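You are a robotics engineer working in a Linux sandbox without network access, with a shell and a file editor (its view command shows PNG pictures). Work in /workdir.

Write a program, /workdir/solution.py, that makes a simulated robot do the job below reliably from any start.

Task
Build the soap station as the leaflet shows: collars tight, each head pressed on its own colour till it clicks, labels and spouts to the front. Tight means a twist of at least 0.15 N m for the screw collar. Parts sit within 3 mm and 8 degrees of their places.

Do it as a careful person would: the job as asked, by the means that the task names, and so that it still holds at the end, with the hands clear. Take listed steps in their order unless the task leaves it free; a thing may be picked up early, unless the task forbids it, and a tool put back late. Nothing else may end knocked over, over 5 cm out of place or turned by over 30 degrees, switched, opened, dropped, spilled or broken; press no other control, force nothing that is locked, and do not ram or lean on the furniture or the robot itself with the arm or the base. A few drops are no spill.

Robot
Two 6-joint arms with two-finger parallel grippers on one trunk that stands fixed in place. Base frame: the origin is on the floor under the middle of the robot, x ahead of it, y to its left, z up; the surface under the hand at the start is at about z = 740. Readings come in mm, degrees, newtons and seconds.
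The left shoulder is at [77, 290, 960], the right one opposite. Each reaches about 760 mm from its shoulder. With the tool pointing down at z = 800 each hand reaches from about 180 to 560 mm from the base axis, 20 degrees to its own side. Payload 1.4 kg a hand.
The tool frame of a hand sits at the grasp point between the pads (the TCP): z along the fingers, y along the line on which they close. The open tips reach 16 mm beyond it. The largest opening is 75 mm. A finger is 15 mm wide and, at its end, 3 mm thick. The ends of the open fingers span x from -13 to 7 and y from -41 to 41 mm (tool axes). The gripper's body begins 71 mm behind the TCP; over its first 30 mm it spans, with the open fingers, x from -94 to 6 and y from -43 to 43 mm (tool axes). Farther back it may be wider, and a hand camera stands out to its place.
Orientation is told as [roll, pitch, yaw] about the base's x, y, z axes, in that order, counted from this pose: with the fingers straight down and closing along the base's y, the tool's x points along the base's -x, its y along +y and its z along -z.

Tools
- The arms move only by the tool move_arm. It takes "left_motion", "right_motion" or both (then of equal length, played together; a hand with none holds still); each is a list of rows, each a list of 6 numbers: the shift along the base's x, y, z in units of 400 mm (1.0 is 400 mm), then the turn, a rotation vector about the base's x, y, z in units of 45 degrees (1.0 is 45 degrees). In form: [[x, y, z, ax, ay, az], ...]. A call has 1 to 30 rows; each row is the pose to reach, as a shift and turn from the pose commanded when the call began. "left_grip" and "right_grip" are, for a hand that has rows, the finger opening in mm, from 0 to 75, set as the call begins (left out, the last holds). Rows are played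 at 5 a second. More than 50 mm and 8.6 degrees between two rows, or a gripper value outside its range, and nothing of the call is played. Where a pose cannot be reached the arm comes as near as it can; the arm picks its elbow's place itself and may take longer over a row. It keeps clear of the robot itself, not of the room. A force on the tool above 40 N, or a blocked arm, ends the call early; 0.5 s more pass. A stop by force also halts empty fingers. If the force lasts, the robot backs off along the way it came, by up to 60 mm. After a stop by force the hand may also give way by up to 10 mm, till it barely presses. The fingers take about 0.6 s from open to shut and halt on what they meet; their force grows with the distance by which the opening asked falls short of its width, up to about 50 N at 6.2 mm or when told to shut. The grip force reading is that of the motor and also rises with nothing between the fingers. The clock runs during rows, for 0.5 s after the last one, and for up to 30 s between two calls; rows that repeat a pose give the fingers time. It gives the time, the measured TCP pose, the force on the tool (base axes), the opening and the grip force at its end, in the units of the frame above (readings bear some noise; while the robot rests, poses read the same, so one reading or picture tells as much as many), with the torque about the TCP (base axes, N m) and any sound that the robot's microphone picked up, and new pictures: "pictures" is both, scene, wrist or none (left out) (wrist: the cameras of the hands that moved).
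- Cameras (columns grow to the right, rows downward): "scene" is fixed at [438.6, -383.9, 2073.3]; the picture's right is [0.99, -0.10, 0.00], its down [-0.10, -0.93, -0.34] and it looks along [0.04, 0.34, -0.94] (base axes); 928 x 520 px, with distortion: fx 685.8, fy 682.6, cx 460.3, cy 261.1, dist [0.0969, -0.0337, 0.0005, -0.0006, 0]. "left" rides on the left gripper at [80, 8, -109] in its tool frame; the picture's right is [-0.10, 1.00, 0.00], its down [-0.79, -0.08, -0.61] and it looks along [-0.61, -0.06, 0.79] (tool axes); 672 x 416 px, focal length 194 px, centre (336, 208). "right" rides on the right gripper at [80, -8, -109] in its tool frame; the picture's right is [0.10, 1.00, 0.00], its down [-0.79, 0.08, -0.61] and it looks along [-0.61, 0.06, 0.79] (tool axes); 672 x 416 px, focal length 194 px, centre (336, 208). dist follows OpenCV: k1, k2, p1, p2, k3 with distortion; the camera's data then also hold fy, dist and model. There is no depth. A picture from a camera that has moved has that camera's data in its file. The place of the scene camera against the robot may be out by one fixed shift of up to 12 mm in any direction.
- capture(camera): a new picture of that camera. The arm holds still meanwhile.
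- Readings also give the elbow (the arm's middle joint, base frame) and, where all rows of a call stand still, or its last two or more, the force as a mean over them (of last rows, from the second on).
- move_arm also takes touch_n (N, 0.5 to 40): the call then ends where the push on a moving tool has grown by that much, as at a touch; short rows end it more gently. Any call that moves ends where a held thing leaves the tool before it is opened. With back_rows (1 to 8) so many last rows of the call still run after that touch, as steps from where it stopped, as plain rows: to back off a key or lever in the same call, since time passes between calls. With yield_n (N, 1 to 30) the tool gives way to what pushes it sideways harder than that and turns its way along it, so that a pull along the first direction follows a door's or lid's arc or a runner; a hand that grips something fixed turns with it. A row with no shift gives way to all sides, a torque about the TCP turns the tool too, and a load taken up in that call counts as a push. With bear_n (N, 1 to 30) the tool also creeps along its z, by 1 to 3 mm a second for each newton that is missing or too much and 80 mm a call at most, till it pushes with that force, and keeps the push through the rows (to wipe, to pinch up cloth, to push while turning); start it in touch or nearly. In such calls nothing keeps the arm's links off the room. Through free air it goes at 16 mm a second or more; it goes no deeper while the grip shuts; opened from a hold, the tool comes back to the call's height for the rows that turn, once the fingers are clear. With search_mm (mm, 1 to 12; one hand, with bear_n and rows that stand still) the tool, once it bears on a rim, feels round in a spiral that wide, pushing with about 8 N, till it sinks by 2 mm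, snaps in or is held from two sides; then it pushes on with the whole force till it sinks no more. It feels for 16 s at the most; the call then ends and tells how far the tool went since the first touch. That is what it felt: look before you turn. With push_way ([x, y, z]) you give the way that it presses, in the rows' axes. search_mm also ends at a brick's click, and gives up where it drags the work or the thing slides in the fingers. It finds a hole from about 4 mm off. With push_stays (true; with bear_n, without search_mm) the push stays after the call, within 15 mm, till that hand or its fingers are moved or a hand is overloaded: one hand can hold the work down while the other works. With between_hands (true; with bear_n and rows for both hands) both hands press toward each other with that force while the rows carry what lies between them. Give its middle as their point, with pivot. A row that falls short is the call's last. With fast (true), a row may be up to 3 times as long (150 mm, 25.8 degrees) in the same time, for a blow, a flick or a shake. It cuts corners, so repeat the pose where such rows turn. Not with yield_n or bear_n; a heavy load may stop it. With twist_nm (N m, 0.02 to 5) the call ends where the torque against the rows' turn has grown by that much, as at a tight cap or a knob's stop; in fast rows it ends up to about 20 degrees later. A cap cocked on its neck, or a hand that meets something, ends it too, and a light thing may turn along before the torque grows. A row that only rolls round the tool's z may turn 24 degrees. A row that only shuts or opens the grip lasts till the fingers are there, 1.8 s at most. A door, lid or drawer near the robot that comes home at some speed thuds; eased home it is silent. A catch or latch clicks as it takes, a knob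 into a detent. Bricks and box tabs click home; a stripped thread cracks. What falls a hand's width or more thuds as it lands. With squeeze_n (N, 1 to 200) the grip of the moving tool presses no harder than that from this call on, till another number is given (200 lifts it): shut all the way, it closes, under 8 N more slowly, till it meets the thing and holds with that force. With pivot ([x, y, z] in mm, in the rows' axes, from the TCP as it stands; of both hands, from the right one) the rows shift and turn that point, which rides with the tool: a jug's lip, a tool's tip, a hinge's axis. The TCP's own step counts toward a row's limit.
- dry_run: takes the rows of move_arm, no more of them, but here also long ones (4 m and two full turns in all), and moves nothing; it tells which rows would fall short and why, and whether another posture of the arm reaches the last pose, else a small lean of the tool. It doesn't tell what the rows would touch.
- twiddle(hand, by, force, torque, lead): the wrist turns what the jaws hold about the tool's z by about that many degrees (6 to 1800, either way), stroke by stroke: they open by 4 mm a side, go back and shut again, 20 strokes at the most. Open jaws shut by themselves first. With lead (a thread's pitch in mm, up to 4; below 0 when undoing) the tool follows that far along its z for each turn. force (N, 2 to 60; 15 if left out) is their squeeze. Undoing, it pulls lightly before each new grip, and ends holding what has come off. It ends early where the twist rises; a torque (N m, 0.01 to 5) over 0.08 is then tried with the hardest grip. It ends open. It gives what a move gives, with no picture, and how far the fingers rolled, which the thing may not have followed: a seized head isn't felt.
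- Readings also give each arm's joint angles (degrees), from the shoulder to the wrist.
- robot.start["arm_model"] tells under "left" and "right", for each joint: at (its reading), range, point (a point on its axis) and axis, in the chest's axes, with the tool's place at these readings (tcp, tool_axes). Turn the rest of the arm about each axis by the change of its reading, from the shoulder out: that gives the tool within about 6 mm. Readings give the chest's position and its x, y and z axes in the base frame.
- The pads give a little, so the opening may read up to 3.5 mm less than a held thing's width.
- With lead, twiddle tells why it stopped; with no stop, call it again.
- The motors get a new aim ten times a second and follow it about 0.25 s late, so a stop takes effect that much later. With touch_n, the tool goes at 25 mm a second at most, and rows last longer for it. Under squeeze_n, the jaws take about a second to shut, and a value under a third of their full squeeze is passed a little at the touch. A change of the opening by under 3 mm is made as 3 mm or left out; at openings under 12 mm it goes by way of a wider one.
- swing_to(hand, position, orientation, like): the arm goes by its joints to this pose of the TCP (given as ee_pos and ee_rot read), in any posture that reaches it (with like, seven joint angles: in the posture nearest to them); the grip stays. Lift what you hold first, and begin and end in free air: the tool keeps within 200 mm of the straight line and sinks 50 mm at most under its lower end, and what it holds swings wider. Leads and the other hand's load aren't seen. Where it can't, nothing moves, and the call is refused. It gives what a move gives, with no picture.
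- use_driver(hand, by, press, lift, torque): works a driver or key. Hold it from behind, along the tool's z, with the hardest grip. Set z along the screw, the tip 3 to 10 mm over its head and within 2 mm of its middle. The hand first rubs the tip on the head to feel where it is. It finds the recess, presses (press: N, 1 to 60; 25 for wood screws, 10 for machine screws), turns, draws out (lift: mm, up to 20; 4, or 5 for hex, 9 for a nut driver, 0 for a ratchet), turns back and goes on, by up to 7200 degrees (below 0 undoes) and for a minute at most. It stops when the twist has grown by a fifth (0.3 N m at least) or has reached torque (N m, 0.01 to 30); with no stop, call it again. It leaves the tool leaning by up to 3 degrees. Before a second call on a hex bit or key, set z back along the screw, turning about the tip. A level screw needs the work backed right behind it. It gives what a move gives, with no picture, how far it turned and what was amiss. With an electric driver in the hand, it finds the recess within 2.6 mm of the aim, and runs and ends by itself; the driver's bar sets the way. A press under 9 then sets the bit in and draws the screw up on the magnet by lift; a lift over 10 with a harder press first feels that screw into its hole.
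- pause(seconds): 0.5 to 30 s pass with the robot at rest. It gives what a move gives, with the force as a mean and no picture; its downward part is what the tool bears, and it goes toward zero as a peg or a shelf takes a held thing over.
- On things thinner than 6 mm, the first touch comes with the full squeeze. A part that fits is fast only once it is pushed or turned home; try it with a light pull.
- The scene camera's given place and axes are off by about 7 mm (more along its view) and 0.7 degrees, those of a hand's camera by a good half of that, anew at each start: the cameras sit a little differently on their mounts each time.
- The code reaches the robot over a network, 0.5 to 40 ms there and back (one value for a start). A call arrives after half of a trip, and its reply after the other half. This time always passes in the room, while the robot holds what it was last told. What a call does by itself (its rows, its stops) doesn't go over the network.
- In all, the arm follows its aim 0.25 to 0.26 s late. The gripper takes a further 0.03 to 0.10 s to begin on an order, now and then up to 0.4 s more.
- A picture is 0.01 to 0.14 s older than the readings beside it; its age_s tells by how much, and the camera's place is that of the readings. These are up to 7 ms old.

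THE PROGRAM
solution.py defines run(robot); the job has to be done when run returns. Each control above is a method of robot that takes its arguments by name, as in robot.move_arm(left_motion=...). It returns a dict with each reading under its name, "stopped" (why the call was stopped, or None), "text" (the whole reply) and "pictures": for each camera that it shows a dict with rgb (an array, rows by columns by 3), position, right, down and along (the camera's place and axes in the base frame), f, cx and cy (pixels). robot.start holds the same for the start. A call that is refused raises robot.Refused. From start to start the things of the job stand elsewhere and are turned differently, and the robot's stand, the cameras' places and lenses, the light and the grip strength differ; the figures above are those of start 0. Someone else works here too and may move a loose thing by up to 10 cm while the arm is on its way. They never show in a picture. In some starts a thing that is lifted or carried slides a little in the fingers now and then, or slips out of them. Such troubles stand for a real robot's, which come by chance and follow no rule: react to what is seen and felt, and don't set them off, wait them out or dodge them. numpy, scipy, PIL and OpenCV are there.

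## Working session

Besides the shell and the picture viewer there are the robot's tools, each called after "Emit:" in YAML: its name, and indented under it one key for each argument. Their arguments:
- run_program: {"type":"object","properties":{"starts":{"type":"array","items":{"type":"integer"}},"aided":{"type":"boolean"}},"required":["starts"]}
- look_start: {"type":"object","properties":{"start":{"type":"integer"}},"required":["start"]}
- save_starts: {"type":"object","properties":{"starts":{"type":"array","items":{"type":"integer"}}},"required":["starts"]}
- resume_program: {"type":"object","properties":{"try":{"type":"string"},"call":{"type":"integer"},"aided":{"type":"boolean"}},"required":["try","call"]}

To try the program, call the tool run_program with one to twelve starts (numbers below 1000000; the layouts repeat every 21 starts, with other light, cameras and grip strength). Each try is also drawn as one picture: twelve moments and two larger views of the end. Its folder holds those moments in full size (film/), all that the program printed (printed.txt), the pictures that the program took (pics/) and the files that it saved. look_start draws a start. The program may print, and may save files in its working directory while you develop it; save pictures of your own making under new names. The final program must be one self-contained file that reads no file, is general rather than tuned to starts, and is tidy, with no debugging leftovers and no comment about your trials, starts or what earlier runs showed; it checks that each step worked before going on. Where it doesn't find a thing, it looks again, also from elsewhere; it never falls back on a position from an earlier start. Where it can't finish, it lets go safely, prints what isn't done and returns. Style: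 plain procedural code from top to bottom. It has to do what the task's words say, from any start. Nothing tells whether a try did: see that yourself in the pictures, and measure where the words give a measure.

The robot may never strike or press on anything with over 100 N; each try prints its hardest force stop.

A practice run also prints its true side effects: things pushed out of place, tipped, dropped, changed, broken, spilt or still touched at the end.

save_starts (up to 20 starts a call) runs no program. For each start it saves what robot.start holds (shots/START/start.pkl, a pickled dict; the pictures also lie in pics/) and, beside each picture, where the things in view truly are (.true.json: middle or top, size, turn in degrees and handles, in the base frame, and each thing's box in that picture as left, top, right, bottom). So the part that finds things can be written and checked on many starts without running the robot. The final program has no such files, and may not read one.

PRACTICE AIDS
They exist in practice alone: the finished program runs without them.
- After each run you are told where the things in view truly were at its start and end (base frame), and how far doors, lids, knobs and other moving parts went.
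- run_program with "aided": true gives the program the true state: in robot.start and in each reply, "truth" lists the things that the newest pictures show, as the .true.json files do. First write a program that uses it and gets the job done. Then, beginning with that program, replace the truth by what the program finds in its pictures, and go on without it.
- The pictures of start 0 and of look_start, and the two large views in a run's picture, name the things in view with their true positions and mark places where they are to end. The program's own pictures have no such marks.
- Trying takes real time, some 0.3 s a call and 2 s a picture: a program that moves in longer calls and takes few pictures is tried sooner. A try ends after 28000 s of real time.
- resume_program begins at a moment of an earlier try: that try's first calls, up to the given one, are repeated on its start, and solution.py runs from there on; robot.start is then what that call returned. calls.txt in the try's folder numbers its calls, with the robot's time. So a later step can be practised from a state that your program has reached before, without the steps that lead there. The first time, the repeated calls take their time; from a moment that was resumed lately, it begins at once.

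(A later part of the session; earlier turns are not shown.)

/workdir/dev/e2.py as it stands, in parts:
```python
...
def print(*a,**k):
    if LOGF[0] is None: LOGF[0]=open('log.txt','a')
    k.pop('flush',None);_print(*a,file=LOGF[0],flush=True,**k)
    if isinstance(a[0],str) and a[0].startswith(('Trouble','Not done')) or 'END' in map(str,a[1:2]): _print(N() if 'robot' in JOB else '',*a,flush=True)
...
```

Emit:
run_program:
  starts: [274,275,276,277,278]

```text
start 274: the program ran to its end; ended at 1557 s after 979 calls; force stops 0; side effects: none; picture: runs/071_start274/film.png
truly, at the start (base frame, mm): soap station holder middle [428.0, 101.0, 799.0], turned -93.0 degrees; locking bar middle [552.0, 123.0, 757.0], turned -89.0 degrees; soap bottle middle [317.0, 323.0, 799.0], turned 109.0 degrees; pump insert middle [575.0, -117.0, 808.0], turned -73.0 degrees; lotion bottle middle [609.0, 594.0, 799.0], turned -46.0 degrees; pump insert middle [593.0, -175.0, 808.0], turned -73.0 degrees; gel bottle middle [613.0, 300.0, 799.0], turned 91.0 degrees; pump insert middle [611.0, -232.0, 808.0], turned -73.0 degrees; screw collar middle [484.0, -105.0, 749.0], turned 117.0 degrees; pump head middle [431.0, 276.0, 749.0], turned -106.0 degrees; screw collar middle [402.0, -84.0, 749.0], turned -102.0 degrees; pump head middle [515.0, 342.0, 749.0], turned 110.0 degrees; screw collar middle [467.0, -248.0, 749.0], turned -60.0 degrees; pump head middle [450.0, 553.0, 749.0], turned 40.0 degrees; bar rest middle [552.0, 123.0, 746.0], turned -89.0 degrees; pump holder middle [593.0, -175.0, 790.0], turned -73.0 degrees
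truly, at the end (base frame, mm): soap station holder middle [428.0, 101.0, 799.0], turned -93.0 degrees; locking bar middle [428.0, 100.0, 848.0], turned -93.0 degrees; soap bottle middle [433.0, 175.0, 811.0], turned -93.0 degrees; lotion bottle middle [429.0, 101.0, 811.0], turned -93.0 degrees; pump insert middle [429.0, 101.0, 838.0], turned -74.0 degrees; gel bottle middle [423.0, 27.0, 811.0], turned -93.0 degrees; pump insert middle [433.0, 176.0, 838.0], turned -70.0 degrees; screw collar middle [429.0, 101.0, 867.0], turned 134.0 degrees; pump head middle [420.0, 176.0, 901.0], turned -93.0 degrees; screw collar middle [433.0, 175.0, 867.0], turned 121.0 degrees; pump head middle [416.0, 102.0, 901.0], turned -93.0 degrees; screw collar middle [423.0, 27.0, 867.0], turned -73.0 degrees; pump head middle [410.0, 27.0, 901.0], turned -93.0 degrees
Trouble: the fingers do not get to the purple head

start 275: the program ran to its end; ended at 1564 s after 977 calls; force stops 0; side effects: none; picture: runs/071_start275/film.png
truly, at the start (base frame, mm): soap station holder middle [461.0, 8.0, 799.0], turned 93.0 degrees; locking bar middle [596.0, 44.0, 757.0], turned -101.0 degrees; soap bottle middle [611.0, 235.0, 799.0], turned 56.0 degrees; pump insert middle [625.0, -264.0, 808.0], turned -116.0 degrees; lotion bottle middle [693.0, 243.0, 799.0], turned 170.0 degrees; pump insert middle [599.0, -318.0, 808.0], turned -116.0 degrees; gel bottle middle [453.0, 460.0, 799.0], turned 162.0 degrees; pump insert middle [573.0, -372.0, 808.0], turned -116.0 degrees; screw collar middle [486.0, -169.0, 749.0], turned -99.0 degrees; pump head middle [385.0, 201.0, 749.0], turned -134.0 degrees; screw collar middle [385.0, -306.0, 749.0], turned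 -86.0 degrees; pump head middle [378.0, 276.0, 749.0], turned -93.0 degrees; screw collar middle [414.0, -370.0, 749.0], turned -118.0 degrees; pump head middle [481.0, 273.0, 749.0], turned -100.0 degrees; pump holder middle [599.0, -318.0, 790.0], turned -116.0 degrees
truly, at the end (base frame, mm): soap station holder middle [462.0, 8.0, 799.0], turned 93.0 degrees; locking bar middle [461.0, 7.0, 848.0], turned -87.0 degrees; soap bottle middle [465.0, -68.0, 811.0], turned 93.0 degrees; pump insert middle [458.0, 82.0, 838.0], turned -125.0 degrees; lotion bottle middle [462.0, 8.0, 811.0], turned 93.0 degrees; pump insert middle [466.0, -67.0, 838.0], turned 177.0 degrees; gel bottle middle [458.0, 82.0, 811.0], turned 93.0 degrees; pump insert middle [462.0, 8.0, 838.0], turned -118.0 degrees; screw collar middle [458.0, 82.0, 867.0], turned -138.0 degrees; pump head middle [479.0, -67.0, 901.0], turned 93.0 degrees; screw collar middle [465.0, -68.0, 867.0], turned 111.0 degrees; pump head middle [475.0, 9.0, 901.0], turned 93.0 degrees; screw collar middle [462.0, 8.0, 867.0], turned -128.0 degrees; pump head middle [471.0, 83.0, 901.0], turned 94.0 degrees; pump holder middle [599.0, -318.0, 790.0], turned -116.0 degrees

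start 276: the program ran to its end; ended at 1522 s after 973 calls; force stops 0; side effects: none; picture: runs/071_start276/film.png
truly, at the start (base frame, mm): soap station holder middle [439.0, -32.0, 799.0], turned 72.0 degrees; locking bar middle [570.0, -50.0, 757.0], turned -90.0 degrees; soap bottle middle [595.0, 186.0, 799.0], turned -100.0 degrees; pump insert middle [640.0, -260.0, 808.0], turned -102.0 degrees; lotion bottle middle [651.0, 54.0, 799.0], turned 68.0 degrees; pump insert middle [628.0, -319.0, 808.0], turned -102.0 degrees; gel bottle middle [239.0, 215.0, 799.0], turned -109.0 degrees; pump insert middle [616.0, -377.0, 808.0], turned -102.0 degrees; screw collar middle [372.0, -231.0, 749.0], turned 165.0 degrees; pump head middle [467.0, 152.0, 749.0], turned -103.0 degrees; screw collar middle [467.0, -300.0, 749.0], turned -83.0 degrees; pump head middle [512.0, 222.0, 749.0], turned -105.0 degrees; screw collar middle [361.0, -325.0, 749.0], turned -77.0 degrees; pump head middle [382.0, 312.0, 749.0], turned 141.0 degrees; bar rest middle [570.0, -50.0, 746.0], turned -90.0 degrees
truly, at the end (base frame, mm): soap station holder middle [439.0, -32.0, 799.0], turned 72.0 degrees; locking bar middle [439.0, -31.0, 848.0], turned -108.0 degrees; soap bottle middle [417.0, -103.0, 811.0], turned 72.0 degrees; pump insert middle [417.0, -103.0, 838.0], turned -99.0 degrees; lotion bottle middle [438.0, -32.0, 811.0], turned 72.0 degrees; pump insert middle [438.0, -32.0, 838.0], turned -98.0 degrees; gel bottle middle [462.0, 41.0, 811.0], turned 72.0 degrees; pump insert middle [462.0, 40.0, 838.0], turned -97.0 degrees; screw collar middle [438.0, -32.0, 867.0], turned 146.0 degrees; pump head middle [430.0, -107.0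, 901.0], turned 73.0 degrees; screw collar middle [417.0, -103.0, 867.0], turned -95.0 degrees; pump head middle [451.0, -36.0, 901.0], turned 72.0 degrees; screw collar middle [462.0, 41.0, 867.0], turned -87.0 degrees; pump head middle [474.0, 37.0, 901.0], turned 72.0 degrees; pump holder middle [628.0, -319.0, 790.0], turned -102.0 degrees

start 277: the program ran to its end; ended at 1840 s after 1129 calls; force stops 0; side effects: none; picture: runs/071_start277/film.png
truly, at the start (base frame, mm): soap station holder middle [395.0, 94.0, 799.0], turned -92.0 degrees; locking bar middle [547.0, 98.0, 757.0], turned -81.0 degrees; soap bottle middle [538.0, 466.0, 799.0], turned 133.0 degrees; pump insert middle [524.0, -126.0, 808.0], turned -57.0 degrees; lotion bottle middle [527.0, 282.0, 799.0], turned -61.0 degrees; pump insert middle [557.0, -177.0, 808.0], turned -57.0 degrees; gel bottle middle [474.0, 374.0, 799.0], turned -7.0 degrees; pump insert middle [589.0, -227.0, 808.0], turned -57.0 degrees; screw collar middle [295.0, -79.0, 749.0], turned 115.0 degrees; pump head middle [390.0, 293.0, 749.0], turned -96.0 degrees; screw collar middle [441.0, -153.0, 749.0], turned -5.0 degrees; pump head middle [293.0, 258.0, 749.0], turned -52.0 degrees; screw collar middle [264.0, -256.0, 749.0], turned 72.0 degrees; pump head middle [395.0, 569.0, 749.0], turned -65.0 degrees; bar rest middle [547.0, 98.0, 746.0], turned -81.0 degrees; soap station leaflet middle [751.0, 193.0, 873.0], turned -94.0 degrees
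truly, at the end (base frame, mm): soap station holder middle [413.0, 35.0, 799.0], turned -92.0 degrees; locking bar middle [414.0, 35.0, 848.0], turned -92.0 degrees; soap bottle middle [416.0, 109.0, 811.0], turned -92.0 degrees; pump insert middle [412.0, -40.0, 838.0], turned 144.0 degrees; lotion bottle middle [412.0, 34.0, 811.0], turned -92.0 degrees; pump insert middle [413.0, 34.0, 838.0], turned -59.0 degrees; gel bottle middle [412.0, -40.0, 811.0], turned -92.0 degrees; pump insert middle [416.0, 110.0, 838.0], turned -62.0 degrees; screw collar middle [416.0, 109.0, 867.0], turned 99.0 degrees; pump head middle [403.0, 110.0, 901.0], turned -92.0 degrees; screw collar middle [412.0, -40.0, 867.0], turned 8.0 degrees; pump head middle [399.0, 35.0, 901.0], turned -92.0 degrees; screw collar middle [412.0, 34.0, 867.0], turned 59.0 degrees; pump head middle [398.0, -40.0, 901.0], turned -92.0 degrees; pump holder middle [557.0, -177.0, 790.0], turned -57.0 degrees
Trouble: the purple bottle has slid down in the fingers
Trouble: the left hand does not get to its place
Trouble: the left hand does not get to its place
Trouble: the fingers missed the purple bottle
Trouble: the purple bottle is no longer where it was

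start 278: the program ran to its end; ended at 1445 s after 968 calls; force stops 0; side effects: none; picture: runs/071_start278/film.png
truly, at the start (base frame, mm): soap station holder middle [499.0, 78.0, 799.0], turned -80.0 degrees; locking bar middle [627.0, 79.0, 757.0], turned -90.0 degrees; soap bottle middle [672.0, 453.0, 799.0], turned -29.0 degrees; pump insert middle [578.0, -143.0, 808.0], turned -64.0 degrees; lotion bottle middle [283.0, 185.0, 799.0], turned 85.0 degrees; pump insert middle [604.0, -197.0, 808.0], turned -64.0 degrees; gel bottle middle [700.0, 293.0, 799.0], turned 2.0 degrees; pump insert middle [631.0, -251.0, 808.0], turned -64.0 degrees; screw collar middle [385.0, -80.0, 749.0], turned 86.0 degrees; pump head middle [561.0, 286.0, 749.0], turned 103.0 degrees; screw collar middle [482.0, -148.0, 749.0], turned -112.0 degrees; pump head middle [496.0, 341.0, 749.0], turned -97.0 degrees; screw collar middle [385.0, -211.0, 749.0], turned -98.0 degrees; pump head middle [522.0, 414.0, 749.0], turned -8.0 degrees; pump holder middle [604.0, -197.0, 790.0], turned -64.0 degrees
truly, at the end (base frame, mm): soap station holder middle [499.0, 78.0, 799.0], turned -80.0 degrees; locking bar middle [499.0, 77.0, 848.0], turned -80.0 degrees; soap bottle middle [487.0, 152.0, 811.0], turned -80.0 degrees; lotion bottle middle [499.0, 78.0, 811.0], turned -80.0 degrees; pump insert middle [512.0, 3.0, 838.0], turned -55.0 degrees; gel bottle middle [512.0, 3.0, 811.0], turned -80.0 degrees; pump insert middle [487.0, 152.0, 838.0], turned -61.0 degrees; screw collar middle [487.0, 152.0, 867.0], turned 68.0 degrees; pump head middle [474.0, 150.0, 901.0], turned -80.0 degrees; screw collar middle [512.0, 3.0, 867.0], turned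 -124.0 degrees; pump head middle [486.0, 76.0, 901.0], turned -81.0 degrees; screw collar middle [499.0, 78.0, 867.0], turned -114.0 degrees; pump head middle [498.0, 1.0, 901.0], turned -81.0 degrees; pump holder middle [604.0, -197.0, 790.0], turned -64.0 degrees
```

```bash
cd /workdir && for s in 274 275 276 277 278; do echo "== $s"; cat runs/071_start$s/printed.txt | head -20; done
```

```text
== 274
Trouble: the fingers do not get to the purple head
== 275
== 276
== 277
Trouble: the purple bottle has slid down in the fingers
Trouble: the left hand does not get to its place
Trouble: the left hand does not get to its place
Trouble: the fingers missed the purple bottle
Trouble: the purple bottle is no longer where it was
== 278
```

View /workdir/runs/071_start277/film.png

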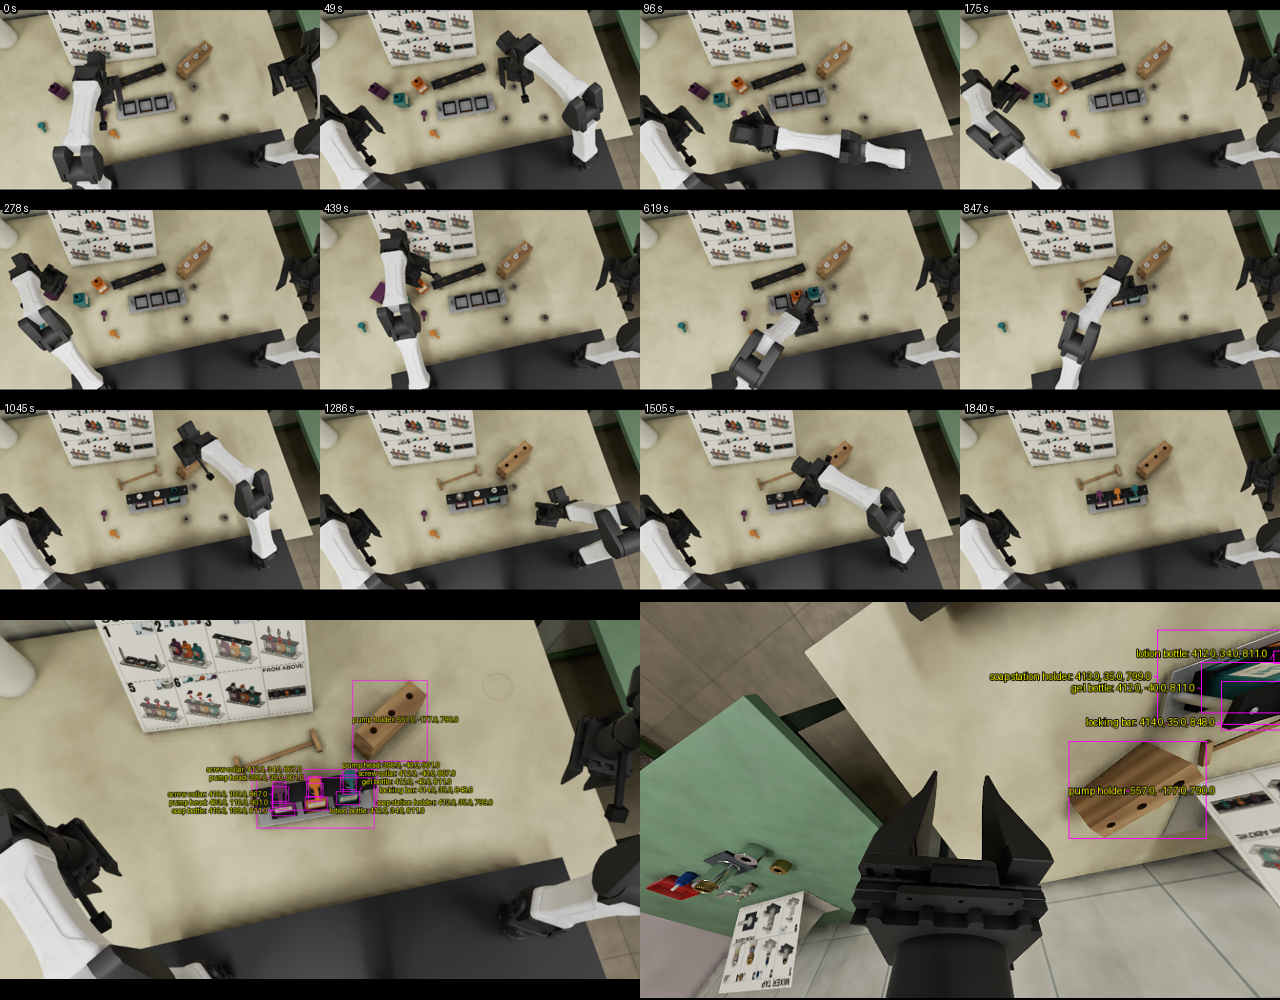

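Emit:
run_program:
  starts: [279,280,281,282,283]

```text
start 279: the program ran to its end; ended at 1403 s after 898 calls; force stops 0; side effects: none; picture: runs/072_start279/film.png
truly, at the start (base frame, mm): soap station holder middle [441.0, 72.0, 799.0], turned -78.0 degrees; locking bar middle [591.0, 80.0, 757.0], turned -92.0 degrees; soap bottle middle [394.0, 457.0, 799.0], turned 25.0 degrees; pump insert middle [548.0, -137.0, 808.0], turned -89.0 degrees; lotion bottle middle [629.0, 491.0, 799.0], turned 28.0 degrees; pump insert middle [549.0, -197.0, 808.0], turned -89.0 degrees; gel bottle middle [517.0, 377.0, 799.0], turned -86.0 degrees; pump insert middle [550.0, -257.0, 808.0], turned -89.0 degrees; screw collar middle [377.0, -146.0, 749.0], turned -151.0 degrees; pump head middle [378.0, 260.0, 749.0], turned -129.0 degrees; screw collar middle [469.0, -136.0, 749.0], turned -92.0 degrees; pump head middle [374.0, 351.0, 749.0], turned -103.0 degrees; screw collar middle [357.0, -246.0, 749.0], turned -77.0 degrees; pump head middle [476.0, 478.0, 749.0], turned -78.0 degrees; pump holder middle [549.0, -197.0, 790.0], turned -89.0 degrees; bar rest middle [591.0, 80.0, 746.0], turned -92.0 degrees
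truly, at the end (base frame, mm): soap station holder middle [441.0, 72.0, 799.0], turned -78.0 degrees; locking bar middle [441.0, 71.0, 848.0], turned -78.0 degrees; soap bottle middle [426.0, 144.0, 811.0], turned -78.0 degrees; lotion bottle middle [441.0, 71.0, 811.0], turned -78.0 degrees; pump insert middle [426.0, 144.0, 838.0], turned -81.0 degrees; gel bottle middle [458.0, -1.0, 811.0], turned -78.0 degrees; pump insert middle [458.0, -1.0, 838.0], turned -94.0 degrees; screw collar middle [426.0, 144.0, 867.0], turned -165.0 degrees; pump head middle [413.0, 142.0, 901.0], turned -78.0 degrees; screw collar middle [441.0, 71.0, 867.0], turned -90.0 degrees; pump head middle [428.0, 68.0, 902.0], turned -78.0 degrees; screw collar middle [458.0, -1.0, 867.0], turned -92.0 degrees; pump head middle [445.0, -4.0, 901.0], turned -78.0 degrees; pump holder middle [549.0, -197.0, 790.0], turned -89.0 degrees

start 280: the program ran to its end; ended at 1438 s after 909 calls; force stops 0; side effects: none; picture: runs/072_start280/film.png
truly, at the start (base frame, mm): soap station holder middle [458.0, 59.0, 799.0], turned -81.0 degrees; locking bar middle [675.0, 44.0, 757.0], turned -83.0 degrees; soap bottle middle [759.0, 354.0, 799.0], turned -152.0 degrees; pump insert middle [664.0, -204.0, 808.0], turned -76.0 degrees; lotion bottle middle [664.0, 246.0, 799.0], turned 89.0 degrees; pump insert middle [678.0, -262.0, 808.0], turned -76.0 degrees; gel bottle middle [464.0, 462.0, 799.0], turned -90.0 degrees; pump insert middle [693.0, -320.0, 808.0], turned -76.0 degrees; screw collar middle [571.0, -134.0, 749.0], turned 141.0 degrees; pump head middle [526.0, 243.0, 749.0], turned -120.0 degrees; screw collar middle [549.0, -193.0, 749.0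], turned -88.0 degrees; pump head middle [406.0, 356.0, 749.0], turned -133.0 degrees; screw collar middle [434.0, -307.0, 749.0], turned -143.0 degrees; pump head middle [537.0, 348.0, 749.0], turned -110.0 degrees
truly, at the end (base frame, mm): soap station holder middle [458.0, 59.0, 799.0], turned -81.0 degrees; locking bar middle [457.0, 59.0, 848.0], turned -81.0 degrees; soap bottle middle [447.0, 133.0, 811.0], turned -82.0 degrees; lotion bottle middle [458.0, 59.0, 811.0], turned -82.0 degrees; pump insert middle [447.0, 133.0, 838.0], turned -69.0 degrees; gel bottle middle [469.0, -15.0, 811.0], turned -82.0 degrees; pump insert middle [469.0, -15.0, 838.0], turned -76.0 degrees; screw collar middle [469.0, -15.0, 867.0], turned 123.0 degrees; pump head middle [434.0, 131.0, 901.0], turned -81.0 degrees; screw collar middle [447.0, 133.0, 867.0], turned -92.0 degrees; pump head middle [445.0, 57.0, 901.0], turned -82.0 degrees; screw collar middle [458.0, 59.0, 867.0], turned -160.0 degrees; pump head middle [455.0, -17.0, 901.0], turned -81.0 degrees

start 281: the program ran to its end; ended at 1395 s after 878 calls; force stops 0; side effects: none; picture: runs/072_start281/film.png
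truly, at the start (base frame, mm): soap station holder middle [472.0, -18.0, 799.0], turned -99.0 degrees; locking bar middle [620.0, -11.0, 757.0], turned -70.0 degrees; soap bottle middle [756.0, 263.0, 799.0], turned -7.0 degrees; pump insert middle [634.0, -208.0, 808.0], turned -76.0 degrees; lotion bottle middle [573.0, 199.0, 799.0], turned 30.0 degrees; pump insert middle [649.0, -266.0, 808.0], turned -76.0 degrees; gel bottle middle [415.0, 246.0, 799.0], turned -179.0 degrees; pump insert middle [663.0, -324.0, 808.0], turned -76.0 degrees; screw collar middle [441.0, -224.0, 749.0], turned -105.0 degrees; pump head middle [492.0, 186.0, 749.0], turned 160.0 degrees; screw collar middle [523.0, -293.0, 749.0], turned -59.0 degrees; pump head middle [499.0, 327.0, 749.0], turned -81.0 degrees; screw collar middle [531.0, -233.0, 749.0], turned -108.0 degrees; pump head middle [444.0, 390.0, 749.0], turned -107.0 degrees
truly, at the end (base frame, mm): soap station holder middle [472.0, -18.0, 799.0], turned -99.0 degrees; locking bar middle [472.0, -18.0, 848.0], turned -99.0 degrees; soap bottle middle [484.0, 55.0, 811.0], turned -99.0 degrees; pump insert middle [472.0, -19.0, 838.0], turned -78.0 degrees; lotion bottle middle [472.0, -19.0, 811.0], turned -98.0 degrees; pump insert middle [484.0, 55.0, 838.0], turned -76.0 degrees; gel bottle middle [461.0, -92.0, 811.0], turned -99.0 degrees; pump insert middle [460.0, -92.0, 838.0], turned -80.0 degrees; screw collar middle [461.0, -92.0, 867.0], turned -112.0 degrees; pump head middle [471.0, 57.0, 901.0], turned -99.0 degrees; screw collar middle [472.0, -19.0, 867.0], turned -63.0 degrees; pump head middle [459.0, -17.0, 901.0], turned -99.0 degrees; screw collar middle [484.0, 55.0, 867.0], turned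 -118.0 degrees; pump head middle [447.0, -90.0, 901.0], turned -99.0 degrees

start 282: the program ran to its end; ended at 1406 s after 865 calls; force stops 0; side effects: none; picture: runs/072_start282/film.png
truly, at the start (base frame, mm): soap station holder middle [365.0, -143.0, 799.0], turned -75.0 degrees; locking bar middle [555.0, -154.0, 757.0], turned -100.0 degrees; soap bottle middle [539.0, 51.0, 799.0], turned 21.0 degrees; pump insert middle [630.0, -354.0, 808.0], turned -125.0 degrees; lotion bottle middle [533.0, 322.0, 799.0], turned 71.0 degrees; pump insert middle [596.0, -403.0, 808.0], turned -125.0 degrees; gel bottle middle [540.0, 159.0, 799.0], turned -30.0 degrees; pump insert middle [561.0, -452.0, 808.0], turned -125.0 degrees; screw collar middle [306.0, -364.0, 749.0], turned -164.0 degrees; pump head middle [448.0, 61.0, 749.0], turned -117.0 degrees; screw collar middle [447.0, -345.0, 749.0], turned -65.0 degrees; pump head middle [416.0, 159.0, 749.0], turned -83.0 degrees; screw collar middle [363.0, -385.0, 749.0], turned -82.0 degrees; pump head middle [437.0, 294.0, 749.0], turned 154.0 degrees; bar rest middle [555.0, -154.0, 746.0], turned -100.0 degrees; pump holder middle [596.0, -403.0, 790.0], turned -125.0 degrees
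truly, at the end (base frame, mm): soap station holder middle [365.0, -143.0, 799.0], turned -75.0 degrees; locking bar middle [365.0, -142.0, 848.0], turned -75.0 degrees; soap bottle middle [346.0, -70.0, 811.0], turned -76.0 degrees; pump insert middle [345.0, -70.0, 838.0], turned -131.0 degrees; lotion bottle middle [366.0, -143.0, 811.0], turned -75.0 degrees; pump insert middle [366.0, -143.0, 838.0], turned -125.0 degrees; gel bottle middle [384.0, -216.0, 811.0], turned -75.0 degrees; pump insert middle [384.0, -216.0, 838.0], turned -117.0 degrees; screw collar middle [346.0, -70.0, 867.0], turned -169.0 degrees; pump head middle [333.0, -74.0, 901.0], turned -76.0 degrees; screw collar middle [366.0, -143.0, 867.0], turned -55.0 degrees; pump head middle [353.0, -146.0, 901.0], turned -75.0 degrees; screw collar middle [384.0, -216.0, 867.0], turned -100.0 degrees; pump head middle [371.0, -219.0, 901.0], turned -75.0 degrees; pump holder middle [596.0, -403.0, 790.0], turned -125.0 degrees

start 283: the program ran to its end; ended at 1516 s after 967 calls; force stops 0; side effects: none; picture: runs/072_start283/film.png
truly, at the start (base frame, mm): soap station holder middle [473.0, 62.0, 799.0], turned -88.0 degrees; locking bar middle [619.0, 35.0, 757.0], turned -93.0 degrees; soap bottle middle [322.0, -3.0, 799.0], turned -157.0 degrees; pump insert middle [551.0, -181.0, 808.0], turned -60.0 degrees; lotion bottle middle [546.0, 469.0, 799.0], turned 7.0 degrees; pump insert middle [581.0, -233.0, 808.0], turned -60.0 degrees; gel bottle middle [679.0, 370.0, 799.0], turned 58.0 degrees; pump insert middle [612.0, -285.0, 808.0], turned -60.0 degrees; screw collar middle [365.0, -114.0, 749.0], turned -148.0 degrees; pump head middle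 [460.0, 256.0, 749.0], turned -72.0 degrees; screw collar middle [343.0, -265.0, 749.0], turned -173.0 degrees; pump head middle [328.0, 253.0, 749.0], turned -66.0 degrees; screw collar middle [474.0, -284.0, 749.0], turned -112.0 degrees; pump head middle [422.0, 442.0, 749.0], turned 86.0 degrees; pump holder middle [581.0, -233.0, 790.0], turned -60.0 degrees; bar rest middle [619.0, 35.0, 746.0], turned -93.0 degrees
truly, at the end (base frame, mm): soap station holder middle [473.0, 62.0, 799.0], turned -88.0 degrees; locking bar middle [473.0, 61.0, 848.0], turned -89.0 degrees; soap bottle middle [472.0, 137.0, 811.0], turned -89.0 degrees; lotion bottle middle [474.0, 62.0, 811.0], turned -88.0 degrees; pump insert middle [474.0, 62.0, 838.0], turned -58.0 degrees; gel bottle middle [475.0, -13.0, 811.0], turned -88.0 degrees; pump insert middle [472.0, 137.0, 838.0], turned -51.0 degrees; screw collar middle [472.0, 137.0, 867.0], turned -162.0 degrees; pump head middle [459.0, 137.0, 901.0], turned -88.0 degrees; screw collar middle [475.0, -13.0, 867.0], turned -177.0 degrees; pump head middle [461.0, 62.0, 901.0], turned -88.0 degrees; screw collar middle [474.0, 62.0, 867.0], turned -125.0 degrees; pump head middle [461.0, -14.0, 901.0], turned -88.0 degrees; pump holder middle [581.0, -233.0, 790.0], turned -60.0 degrees
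```

```bash
cd /workdir; cp solution.py tmp/solution_v12.py; ls runs/072_start279 | head; grep -c . runs/072_start279/calls.txt; grep -n -i "twiddle" runs/072_start279/calls.txt | cut -c1-330 | head -12; grep -n -i "click" runs/072_start279/calls.txt | cut -c1-300 | head; tail -3 runs/072_start279/calls.txt | cut -c1-300
```

```text
calls.txt
film
film.png
pics
printed.txt
solution.py
898
896 1399.0 s pause
897 1399.0 s capture
898 1403.4 s move_arm
```

```bash
cd /workdir && grep -n -i "click\|twiddle\|twist_nm\|torque" solution.py | cut -c1-170
```

```text
1952:    thing.update(hand=None, seen=False, fast=thing['kind'] not in LOOSE, clicked=False, turned=0, tried=[])
2030:    if thing['clicked'] or thing['turned']:
2066:        return JOB['reply'][hand + '_torque'][2]
2081:            stopped = play(hand, poses, may_stop=True, **({} if careful else dict(twist_nm=0.22)))
2103:    """Push down from a pose, ever harder, until there is a click. Tells whether there was one.
2105:    A head does not click while it sits askew, so under a hard push it is rocked to and fro.
2122:    """Take hold of a head on its stem, turn its spout to the front and push until it clicks."""
2139:    thing['clicked'] = thing['clicked'] or push_down(hand, T)
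2142:    if not thing['clicked']:
2143:        raise Trouble(f"the {thing['name']} does not click")
```

View /workdir/runs/072_start279/film.png

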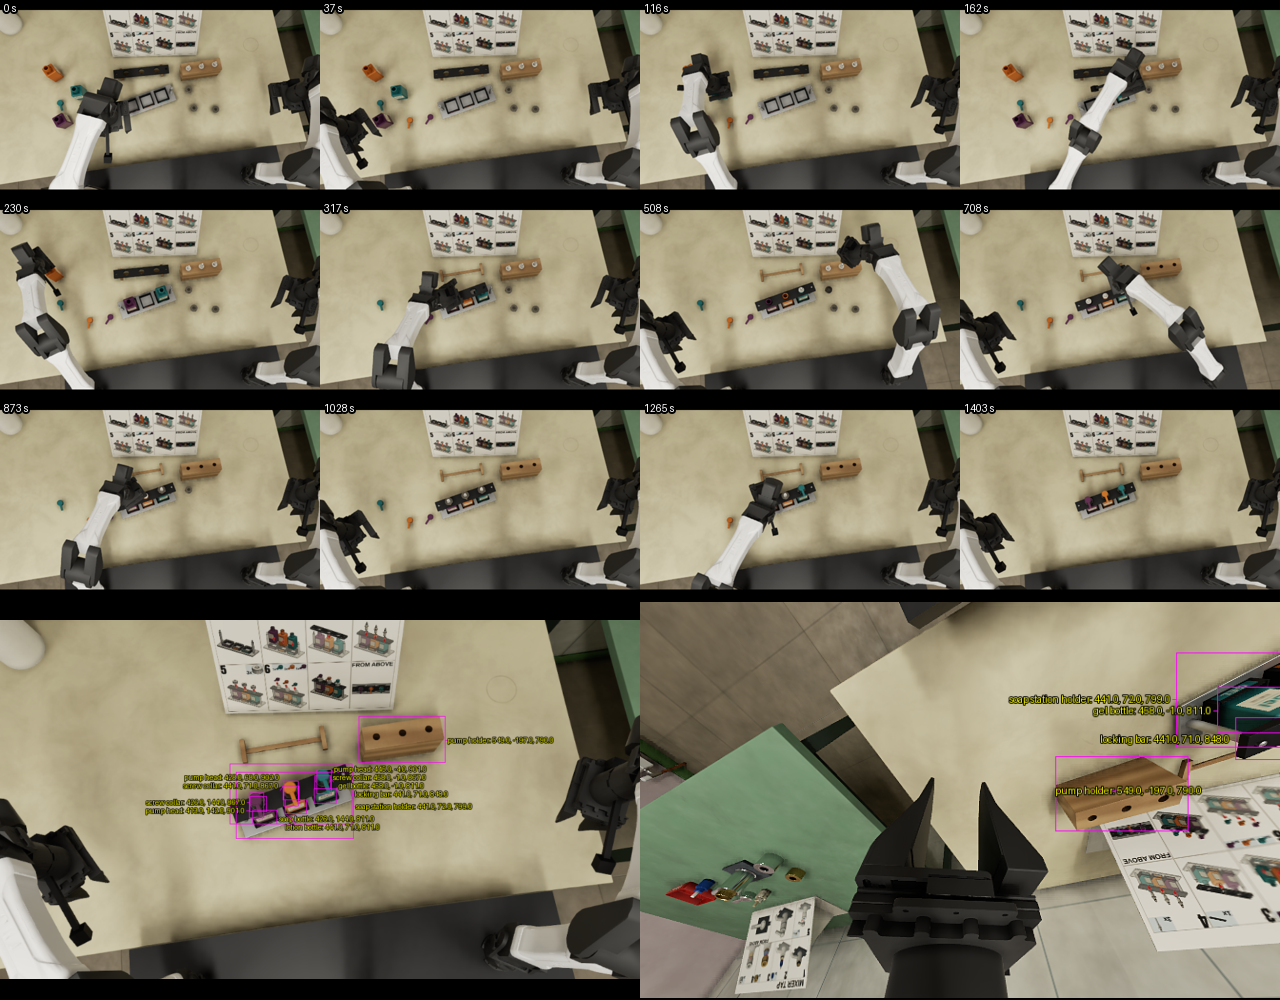

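```bash
cd /workdir && sed -n 2020,2272p solution.py
```

```text
        error = see_seated(view, thing, seat)[1]
        if error is None:
            continue
        last, room = error, 3 if thing['fast'] else 3 + 3 * LOOSE[thing['kind']]
        if (np.abs(error[:2]).max() < 6 and np.hypot(*error[3:5]) < 3 and -4 < error[5] < room
                and (abs(error[2]) < 5 or not thing['fast'] or thing['kind'] in ('insert', 'collar'))):
            if thing['kind'] == 'bottle':
                check_label(view, thing)
            thing['seen'] = True
            return
    if thing['clicked'] or thing['turned']:
        thing.update(seen=True, fast=False)
    else:
        thing.update(base=None, seat=None, seen=True)
        set_pose(thing, None if last is None else holder['pose'] @ seat @ twist(last))
    raise Trouble(f"the {thing['name']} does not sit right")


# ---------------------------------------------------------------- fastening

def collar_grip(pose, yaw, lean):
    return shift(*pose[:3, 3]) @ grip_at((0, 0, 0), yaw, lean, 33, 0, 4.5)['pose']


def plan_strokes(thing):
    """The hand, the lean and the first and last yaw for the longest clockwise strokes on a collar."""
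    best = None
    for hand, lean in itertools.product(SIDE, (0, 10, 20, 30, 40)):
        yaws = as_polar(hand, thing['pose'])[0] + np.arange(100, -101, -5)
        points = hand_points(hand, 45)
        poses = [collar_grip(raised(thing['pose'], -LOOSE['collar']), yaw, lean) for yaw in yaws]
        fine = [min(leeway(hand, T), leeway(hand, raised(T, 50))) > 6
                and clearance(arm_points(hand, T, points), [thing['name']]) > 3.5 for T in poses]
        runs, count = ndimage.label(fine)
        for part in (yaws[runs == number + 1] for number in range(count)):
            merit = np.ptp(part) - 1.5 * lean - apart(tool(hand), thing['pose']) / 15
            if np.ptp(part) >= 30 and (best is None or merit > best[0]):
                best = merit, hand, lean, part[0], part[-1]
    if best is None:
        raise Stuck(f"the {thing['name']} can't be turned")
    return best[1:]


def tighten(thing, seat):
    """Screw a collar down, stroke by stroke, until the twist has risen well above what is asked."""
    def twist_now():
        return JOB['reply'][hand + '_torque'][2]

    hand, lean, first, last = plan_strokes(thing)
    travel(hand, raised(collar_grip(thing['pose'], first, lean), 42), 45)
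    goal, error = see_seated(look(hand), thing, seat)
    pose = goal @ shift(*np.clip(thing['seat'][:3, 3] - seat[:3, 3] if error is None else error[3:], (-2, -2, 0), (2, 2, 8)))
    descend(hand, collar_grip(pose, first, lean), 9)
    levels = []
    while thing['turned'] < 1800:
        shut(hand, thing, dict(width=33, opening=45), 50)
        yaw, careful = first, 0
        while yaw > last:
            step = min(4 if careful else 40, yaw - last)
            pose[2, 3] = max(goal[2, 3], pose[2, 3] - step * 3 / 360)
            poses = [raised(collar_grip(pose, yaw - step * share, lean), -3) for share in np.linspace(0, 1, int(step / 8) + 2)[1:]]
            stopped = play(hand, poses, may_stop=True, **({} if careful else dict(twist_nm=0.22)))
            reached = yaw + wrapped(as_polar(hand, tool(hand))[[0, 3]].sum() - yaw) if stopped else yaw - step
            thing['turned'], yaw = thing['turned'] + max(yaw - reached, 1), reached
            level = np.median(levels) if levels else 0.0
            if careful and twist_now() > level + 0.33:
                nudge(hand, collar_grip(pose, yaw + 6, lean))
                let_go(hand, 50)
                thing.update(seen=False, fast=True)
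                set_seat(thing, THINGS['holder'], seat)
                return
            if stopped or twist_now() > level + 0.2:
                careful = 6
            elif not careful:
                levels.append(twist_now())
            careful = max(0, careful - 1)
        play(hand, [], grip=45, rest=4)
        play(hand, [collar_grip(pose, yaw, lean) for yaw in np.linspace(last, first, int((first - last) / 8) + 2)])
    thing.update(base=None, seat=None)
    raise Trouble(f"the {thing['name']} does not get tight")


def push_down(hand, T):
    """Push down from a pose, ever harder, until there is a click. Tells whether there was one.

    A head does not click while it sits askew, so under a hard push it is rocked to and fro.
    """
    idle, push = JOB['reply'][hand + '_contact_force'][2], 0
    for depth in range(3, 70, 3):
        for rock in (0, 3, 6, 9, 3, -3, -6, -9, -3) if idle + push > 30 else (0,):
            rocked = T @ shift(z=8) @ turn('y', rock) @ shift(z=-8)
            stopped = nudge(hand, braced(hand, raised(rocked, -depth), push), may_stop=True)
            if 'snap' in str(JOB['reply'].get('heard')):
                return True
            if stopped or np.linalg.norm(shortfall(hand, rocked)[3:5]) > 14:
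                return False
        push = JOB['reply'][hand + '_contact_force'][2] - idle
        push = push + 2 if push > 4 else 0
    return False


def press(thing, seat):
    """Take hold of a head on its stem, turn its spout to the front and push until it clicks."""
    options = usable(thing, [thing['pose']], 'take')
    if not options:
        raise Stuck(f"the {thing['name']} can't be pressed")
    _, hand, number, _ = options[0]
    grip = GRIPS['head'][number]
    thing['tried'].append((hand, thing['pose'] @ grip['pose']))
    travel(hand, raised(thing['pose'] @ grip['pose'], LIFT['head']), grip['opening'])
    goal, error = see_seated(look(hand), thing, seat)
    if error is None:
        thing['seen'] = False
        raise Trouble(f"the {thing['name']} does not show on its stem")
    goal = goal @ shift(*error[3:])
    descend(hand, goal @ turn('z', error[2]) @ grip['pose'], 9)
    shut(hand, thing, grip, SQUEEZE['head'])
    T = goal @ grip['pose']
    nudge(hand, T)
    thing['clicked'] = thing['clicked'] or push_down(hand, T)
    glide(hand, raised(T, -3), 6)
    let_go(hand, 50)
    if not thing['clicked']:
        raise Trouble(f"the {thing['name']} does not click")
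    thing.update(seen=False, fast=True)
    set_seat(thing, THINGS['holder'], seat)


# ---------------------------------------------------------------- the job

def empty_hands():
    """Put back what a hand still holds, and open fingers that are shut on something that stays."""
    for hand, arm in ARMS.items():
        if arm['held'] and not holds(hand):
            raise dropped(hand)
        if arm['held']:
            set_down(hand, THINGS[arm['held']]['pose'])
        elif arm['shut']:
            let_go(hand, 50)


def leave_loads():
    """Where a thing can't be put back, lower it until it rests on something and let it go there."""
    for hand in (hand for hand, arm in ARMS.items() if arm['held']):
        T = tool(hand)
        glide(hand, raised(T, TABLE - moved(T, load_points(hand))[:, 2].min()), may_stop=True, touch_n=6)
        let_go(hand, 50)


def back_off():
    """Take empty hands straight up from between the things."""
    for hand, arm in ARMS.items():
        T = tool(hand)
        rises = [rise for rise in (60, 40, 20) if leeway(hand, lifted(T, rise)) > 0 and T[2, 3] + rise < TABLE + 230]
        if rises and not arm['held'] and not arm['shut']:
            glide(hand, lifted(T, rises[0]), may_stop=True)


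def recover(kind, seat, bumped):
    """Empty the hands, and look round after a bump or a loss. A part let go right over its seat may well have gone in."""
    empty_hands()
    for thing in on_the_table():
        if (thing['kind'] == kind and not thing['seen']
                and math.dist(thing['last'][:2, 3], (THINGS['holder']['last'] @ seat)[:2, 3]) < 15):
            note_in_place(thing, seat)
    if bumped or any(thing['pose'] is None for thing in on_the_table()):
        look_round()


def part_at(kind, x):
    """The part of this kind that is in or on the pocket at x, or None."""
    return next((thing for thing, seat in group(THINGS['holder']) if thing['kind'] == kind and abs(seat[0, 3] - x) < 1), None)


def bring(kind, colour, seat):
    """Carry a fitting part to a seat on the holder, or first to a better place, or else make room round it.

    Parts that are alike are shared out so that each empty pocket gets a handy one.
    """
    holder = THINGS['holder']
    parts = [thing for thing in THINGS.values()
             if thing['kind'] == kind and thing['base'] != 'holder' and thing['colour'] in (None, colour)]
    seats = [seat] + [shift(x, 0, seat[2, 3]) for x in (-PITCH, 0, PITCH) if x != seat[0, 3] and not part_at(kind, x)]
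    plans = [[plan_carry(thing, holder['pose'] @ place) for thing in parts] for place in seats[:len(parts)]]
    costs = np.array([[plan['cost'] + 8 * ('relay' in plan) if plan else 1000.0 for plan in row] for row in plans])
    costs[0] *= 1.01
    number = linear_sum_assignment(costs)[1][0]
    choice = (parts[number], plans[0][number]) if plans[0][number] else plan_clearing(parts[number])
    if choice is None:
        raise Trouble(f'no {kind} for the {colour} pocket can be brought')
    thing, plan = choice
    thing['pose'] = plan['start']
    take(plan['hand'], thing, plan['grip'])
    if 'relay' not in plan:
        put(plan['hand'], inverse(holder['pose']) @ plan['goal'])
        return
    set_down(plan['hand'], plan['goal'])
    if front_in_doubt(thing):
        make_sure_of_front(thing, [look(plan['hand'])])


def fit_part(kind, colour, x):
    """Bring, check and fasten one part, and deal with what goes wrong on the way. Tells whether it is done."""
    seat, troubles, bumped = shift(x, 0, SEATS[kind]), 0, False
    for step in range(14):
        try:
            recover(kind, seat, bumped)
            bumped = False
            thing = part_at(kind, x)
            if thing is None:
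                bring(kind, colour, seat)
            elif not thing['seen']:
                check(thing, upright(thing['seat'], SEATS[kind]))
            elif not thing['fast']:
                (tighten if kind == 'collar' else press)(thing, upright(thing['seat'], SEATS[kind]))
            else:
                return True
        except Trouble as trouble:
            print(f'Trouble: {trouble}')
            troubles, bumped = troubles + 1, bool(JOB['reply']['stopped'])
            back_off()
            if troubles == 4:
                break
    return False


def assemble():
    """Do the leaflet's steps in their order, the farthest pocket first. At the end of a step its parts are gone over again."""
    pockets = sorted(zip(COLOURS, (-PITCH, 0, PITCH)),
                     key=lambda pocket: -np.linalg.norm(moved(THINGS['holder']['pose'], (pocket[1], 0, 0))))
    for kind in SEATS:
        places = [('middle', 0)] if kind == 'bar' else pockets
        for colour, x in places:
            fit_part(kind, colour, x)
        for thing, _ in group(THINGS['holder']):
            thing['seen'] = thing['seen'] and thing['kind'] != kind
        left = [colour for colour, x in places if not fit_part(kind, colour, x)]
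        if left:
            raise Stuck(f'the {kind} for the {left[0]} pocket could not be fitted')


def run(robot):
    begin(robot)
    try:
        survey()
        assemble()
    except (Trouble, Stuck) as reason:
        print(f'Not done: {reason}, and the steps after it are left')
    for step in (empty_hands, leave_loads, lambda: park('left'), lambda: park('right')):
        try:
            step()
        except (Trouble, Stuck) as reason:
            print(f'Not done: {reason}')
```

```bash
cd /workdir && sed -n 1,40p solution.py; echo ...; grep -n -i -E "open\(|pickle|import |truth|trial|start [0-9]|earlier run|debug|TODO|imwrite|np\.save|np\.load" solution.py | cut -c1-150; grep -n "print(" solution.py | cut -c1-150; cmp solution.py runs/072_start283/solution.py && cmp solution.py runs/071_start274/solution.py && echo same; for s in 279 280 281 282 283; do echo "== $s"; cat runs/072_start$s/printed.txt; done
```

```text
"""Build the soap station: bottles, locking bar, pump inserts, collars, pump heads.

Lengths are in mm and angles in degrees; a pose is a 4x4 matrix. Things are found by laying
models of their shapes on the hand cameras' pictures. The holder also serves as the gauge by
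which the arms' readings are corrected.
"""
import itertools
import math

import cv2
import numpy as np
from scipy import ndimage
from scipy.interpolate import interp1d
from scipy.linalg import block_diag
from scipy.optimize import least_squares, linear_sum_assignment
from scipy.spatial import ConvexHull
from scipy.spatial.transform import Rotation

TABLE = 740.0
SIDE = {'left': 1.0, 'right': -1.0}
COLOURS = ('purple', 'orange', 'teal')

JOB = {}      # the robot and its latest reply
ARMS = {}     # for each hand: its errors, its camera's mount, its command, what it holds
THINGS = {}   # for each thing that has been found: its kind, shape and pose


class Trouble(Exception):
    """A step did not work; it may be tried again."""


class Stuck(Exception):
    """The job can't be finished."""


# ---------------------------------------------------------------- poses

DOWN = np.diag([-1.0, 1.0, -1.0, 1.0])


...
7:import itertools
8:import math
10:import cv2
11:import numpy as np
12:from scipy import ndimage
13:from scipy.interpolate import interp1d
14:from scipy.linalg import block_diag
15:from scipy.optimize import least_squares, linear_sum_assignment
16:from scipy.spatial import ConvexHull
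17:from scipy.spatial.transform import Rotation
181:    """How well a pose is within the arm's range, as read and in truth: the least margin, in mm or degrees."""
2238:            print(f'Trouble: {trouble}')
2267:        print(f'Not done: {reason}, and the steps after it are left')
2272:            print(f'Not done: {reason}')
same
== 279
== 280
== 281
== 282
== 283
```

```bash
cd /workdir && ls runs/071_start277/film && python - <<'E'
from PIL import Image
import glob
fs=sorted(glob.glob('runs/071_start277/film/*'))
ims=[Image.open(f).convert('RGB') for f in fs[1:7]]
W,H=ims[0].size
box=(0,int(H*.2),int(W*.7),int(H*.85))
cs=[i.crop(box) for i in ims]
w,h=cs[0].size
o=Image.new('RGB',(2*w,3*h))
for k,c in enumerate(cs): o.paste(c,((k%2)*w,(k//2)*h))
o.save('tmp/m277.png'); print(o.size, fs[1:7])
E
```

```text
00_0s.png
01_49s.png
02_96s.png
03_175s.png
04_278s.png
05_439s.png
06_619s.png
07_847s.png
08_1045s.png
09_1286s.png
10_1505s.png
11_1840s.png
(896, 780) ['runs/071_start277/film/01_49s.png', 'runs/071_start277/film/02_96s.png', 'runs/071_start277/film/03_175s.png', 'runs/071_start277/film/04_278s.png', 'runs/071_start277/film/05_439s.png', 'runs/071_start277/film/06_619s.png']
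```

View /workdir/tmp/m277.png

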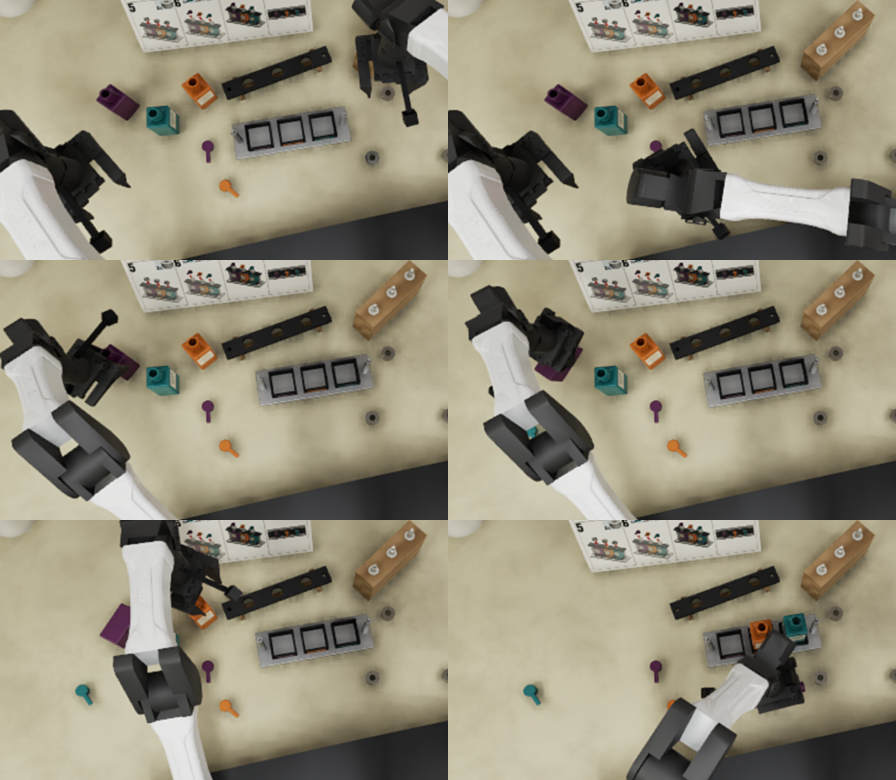

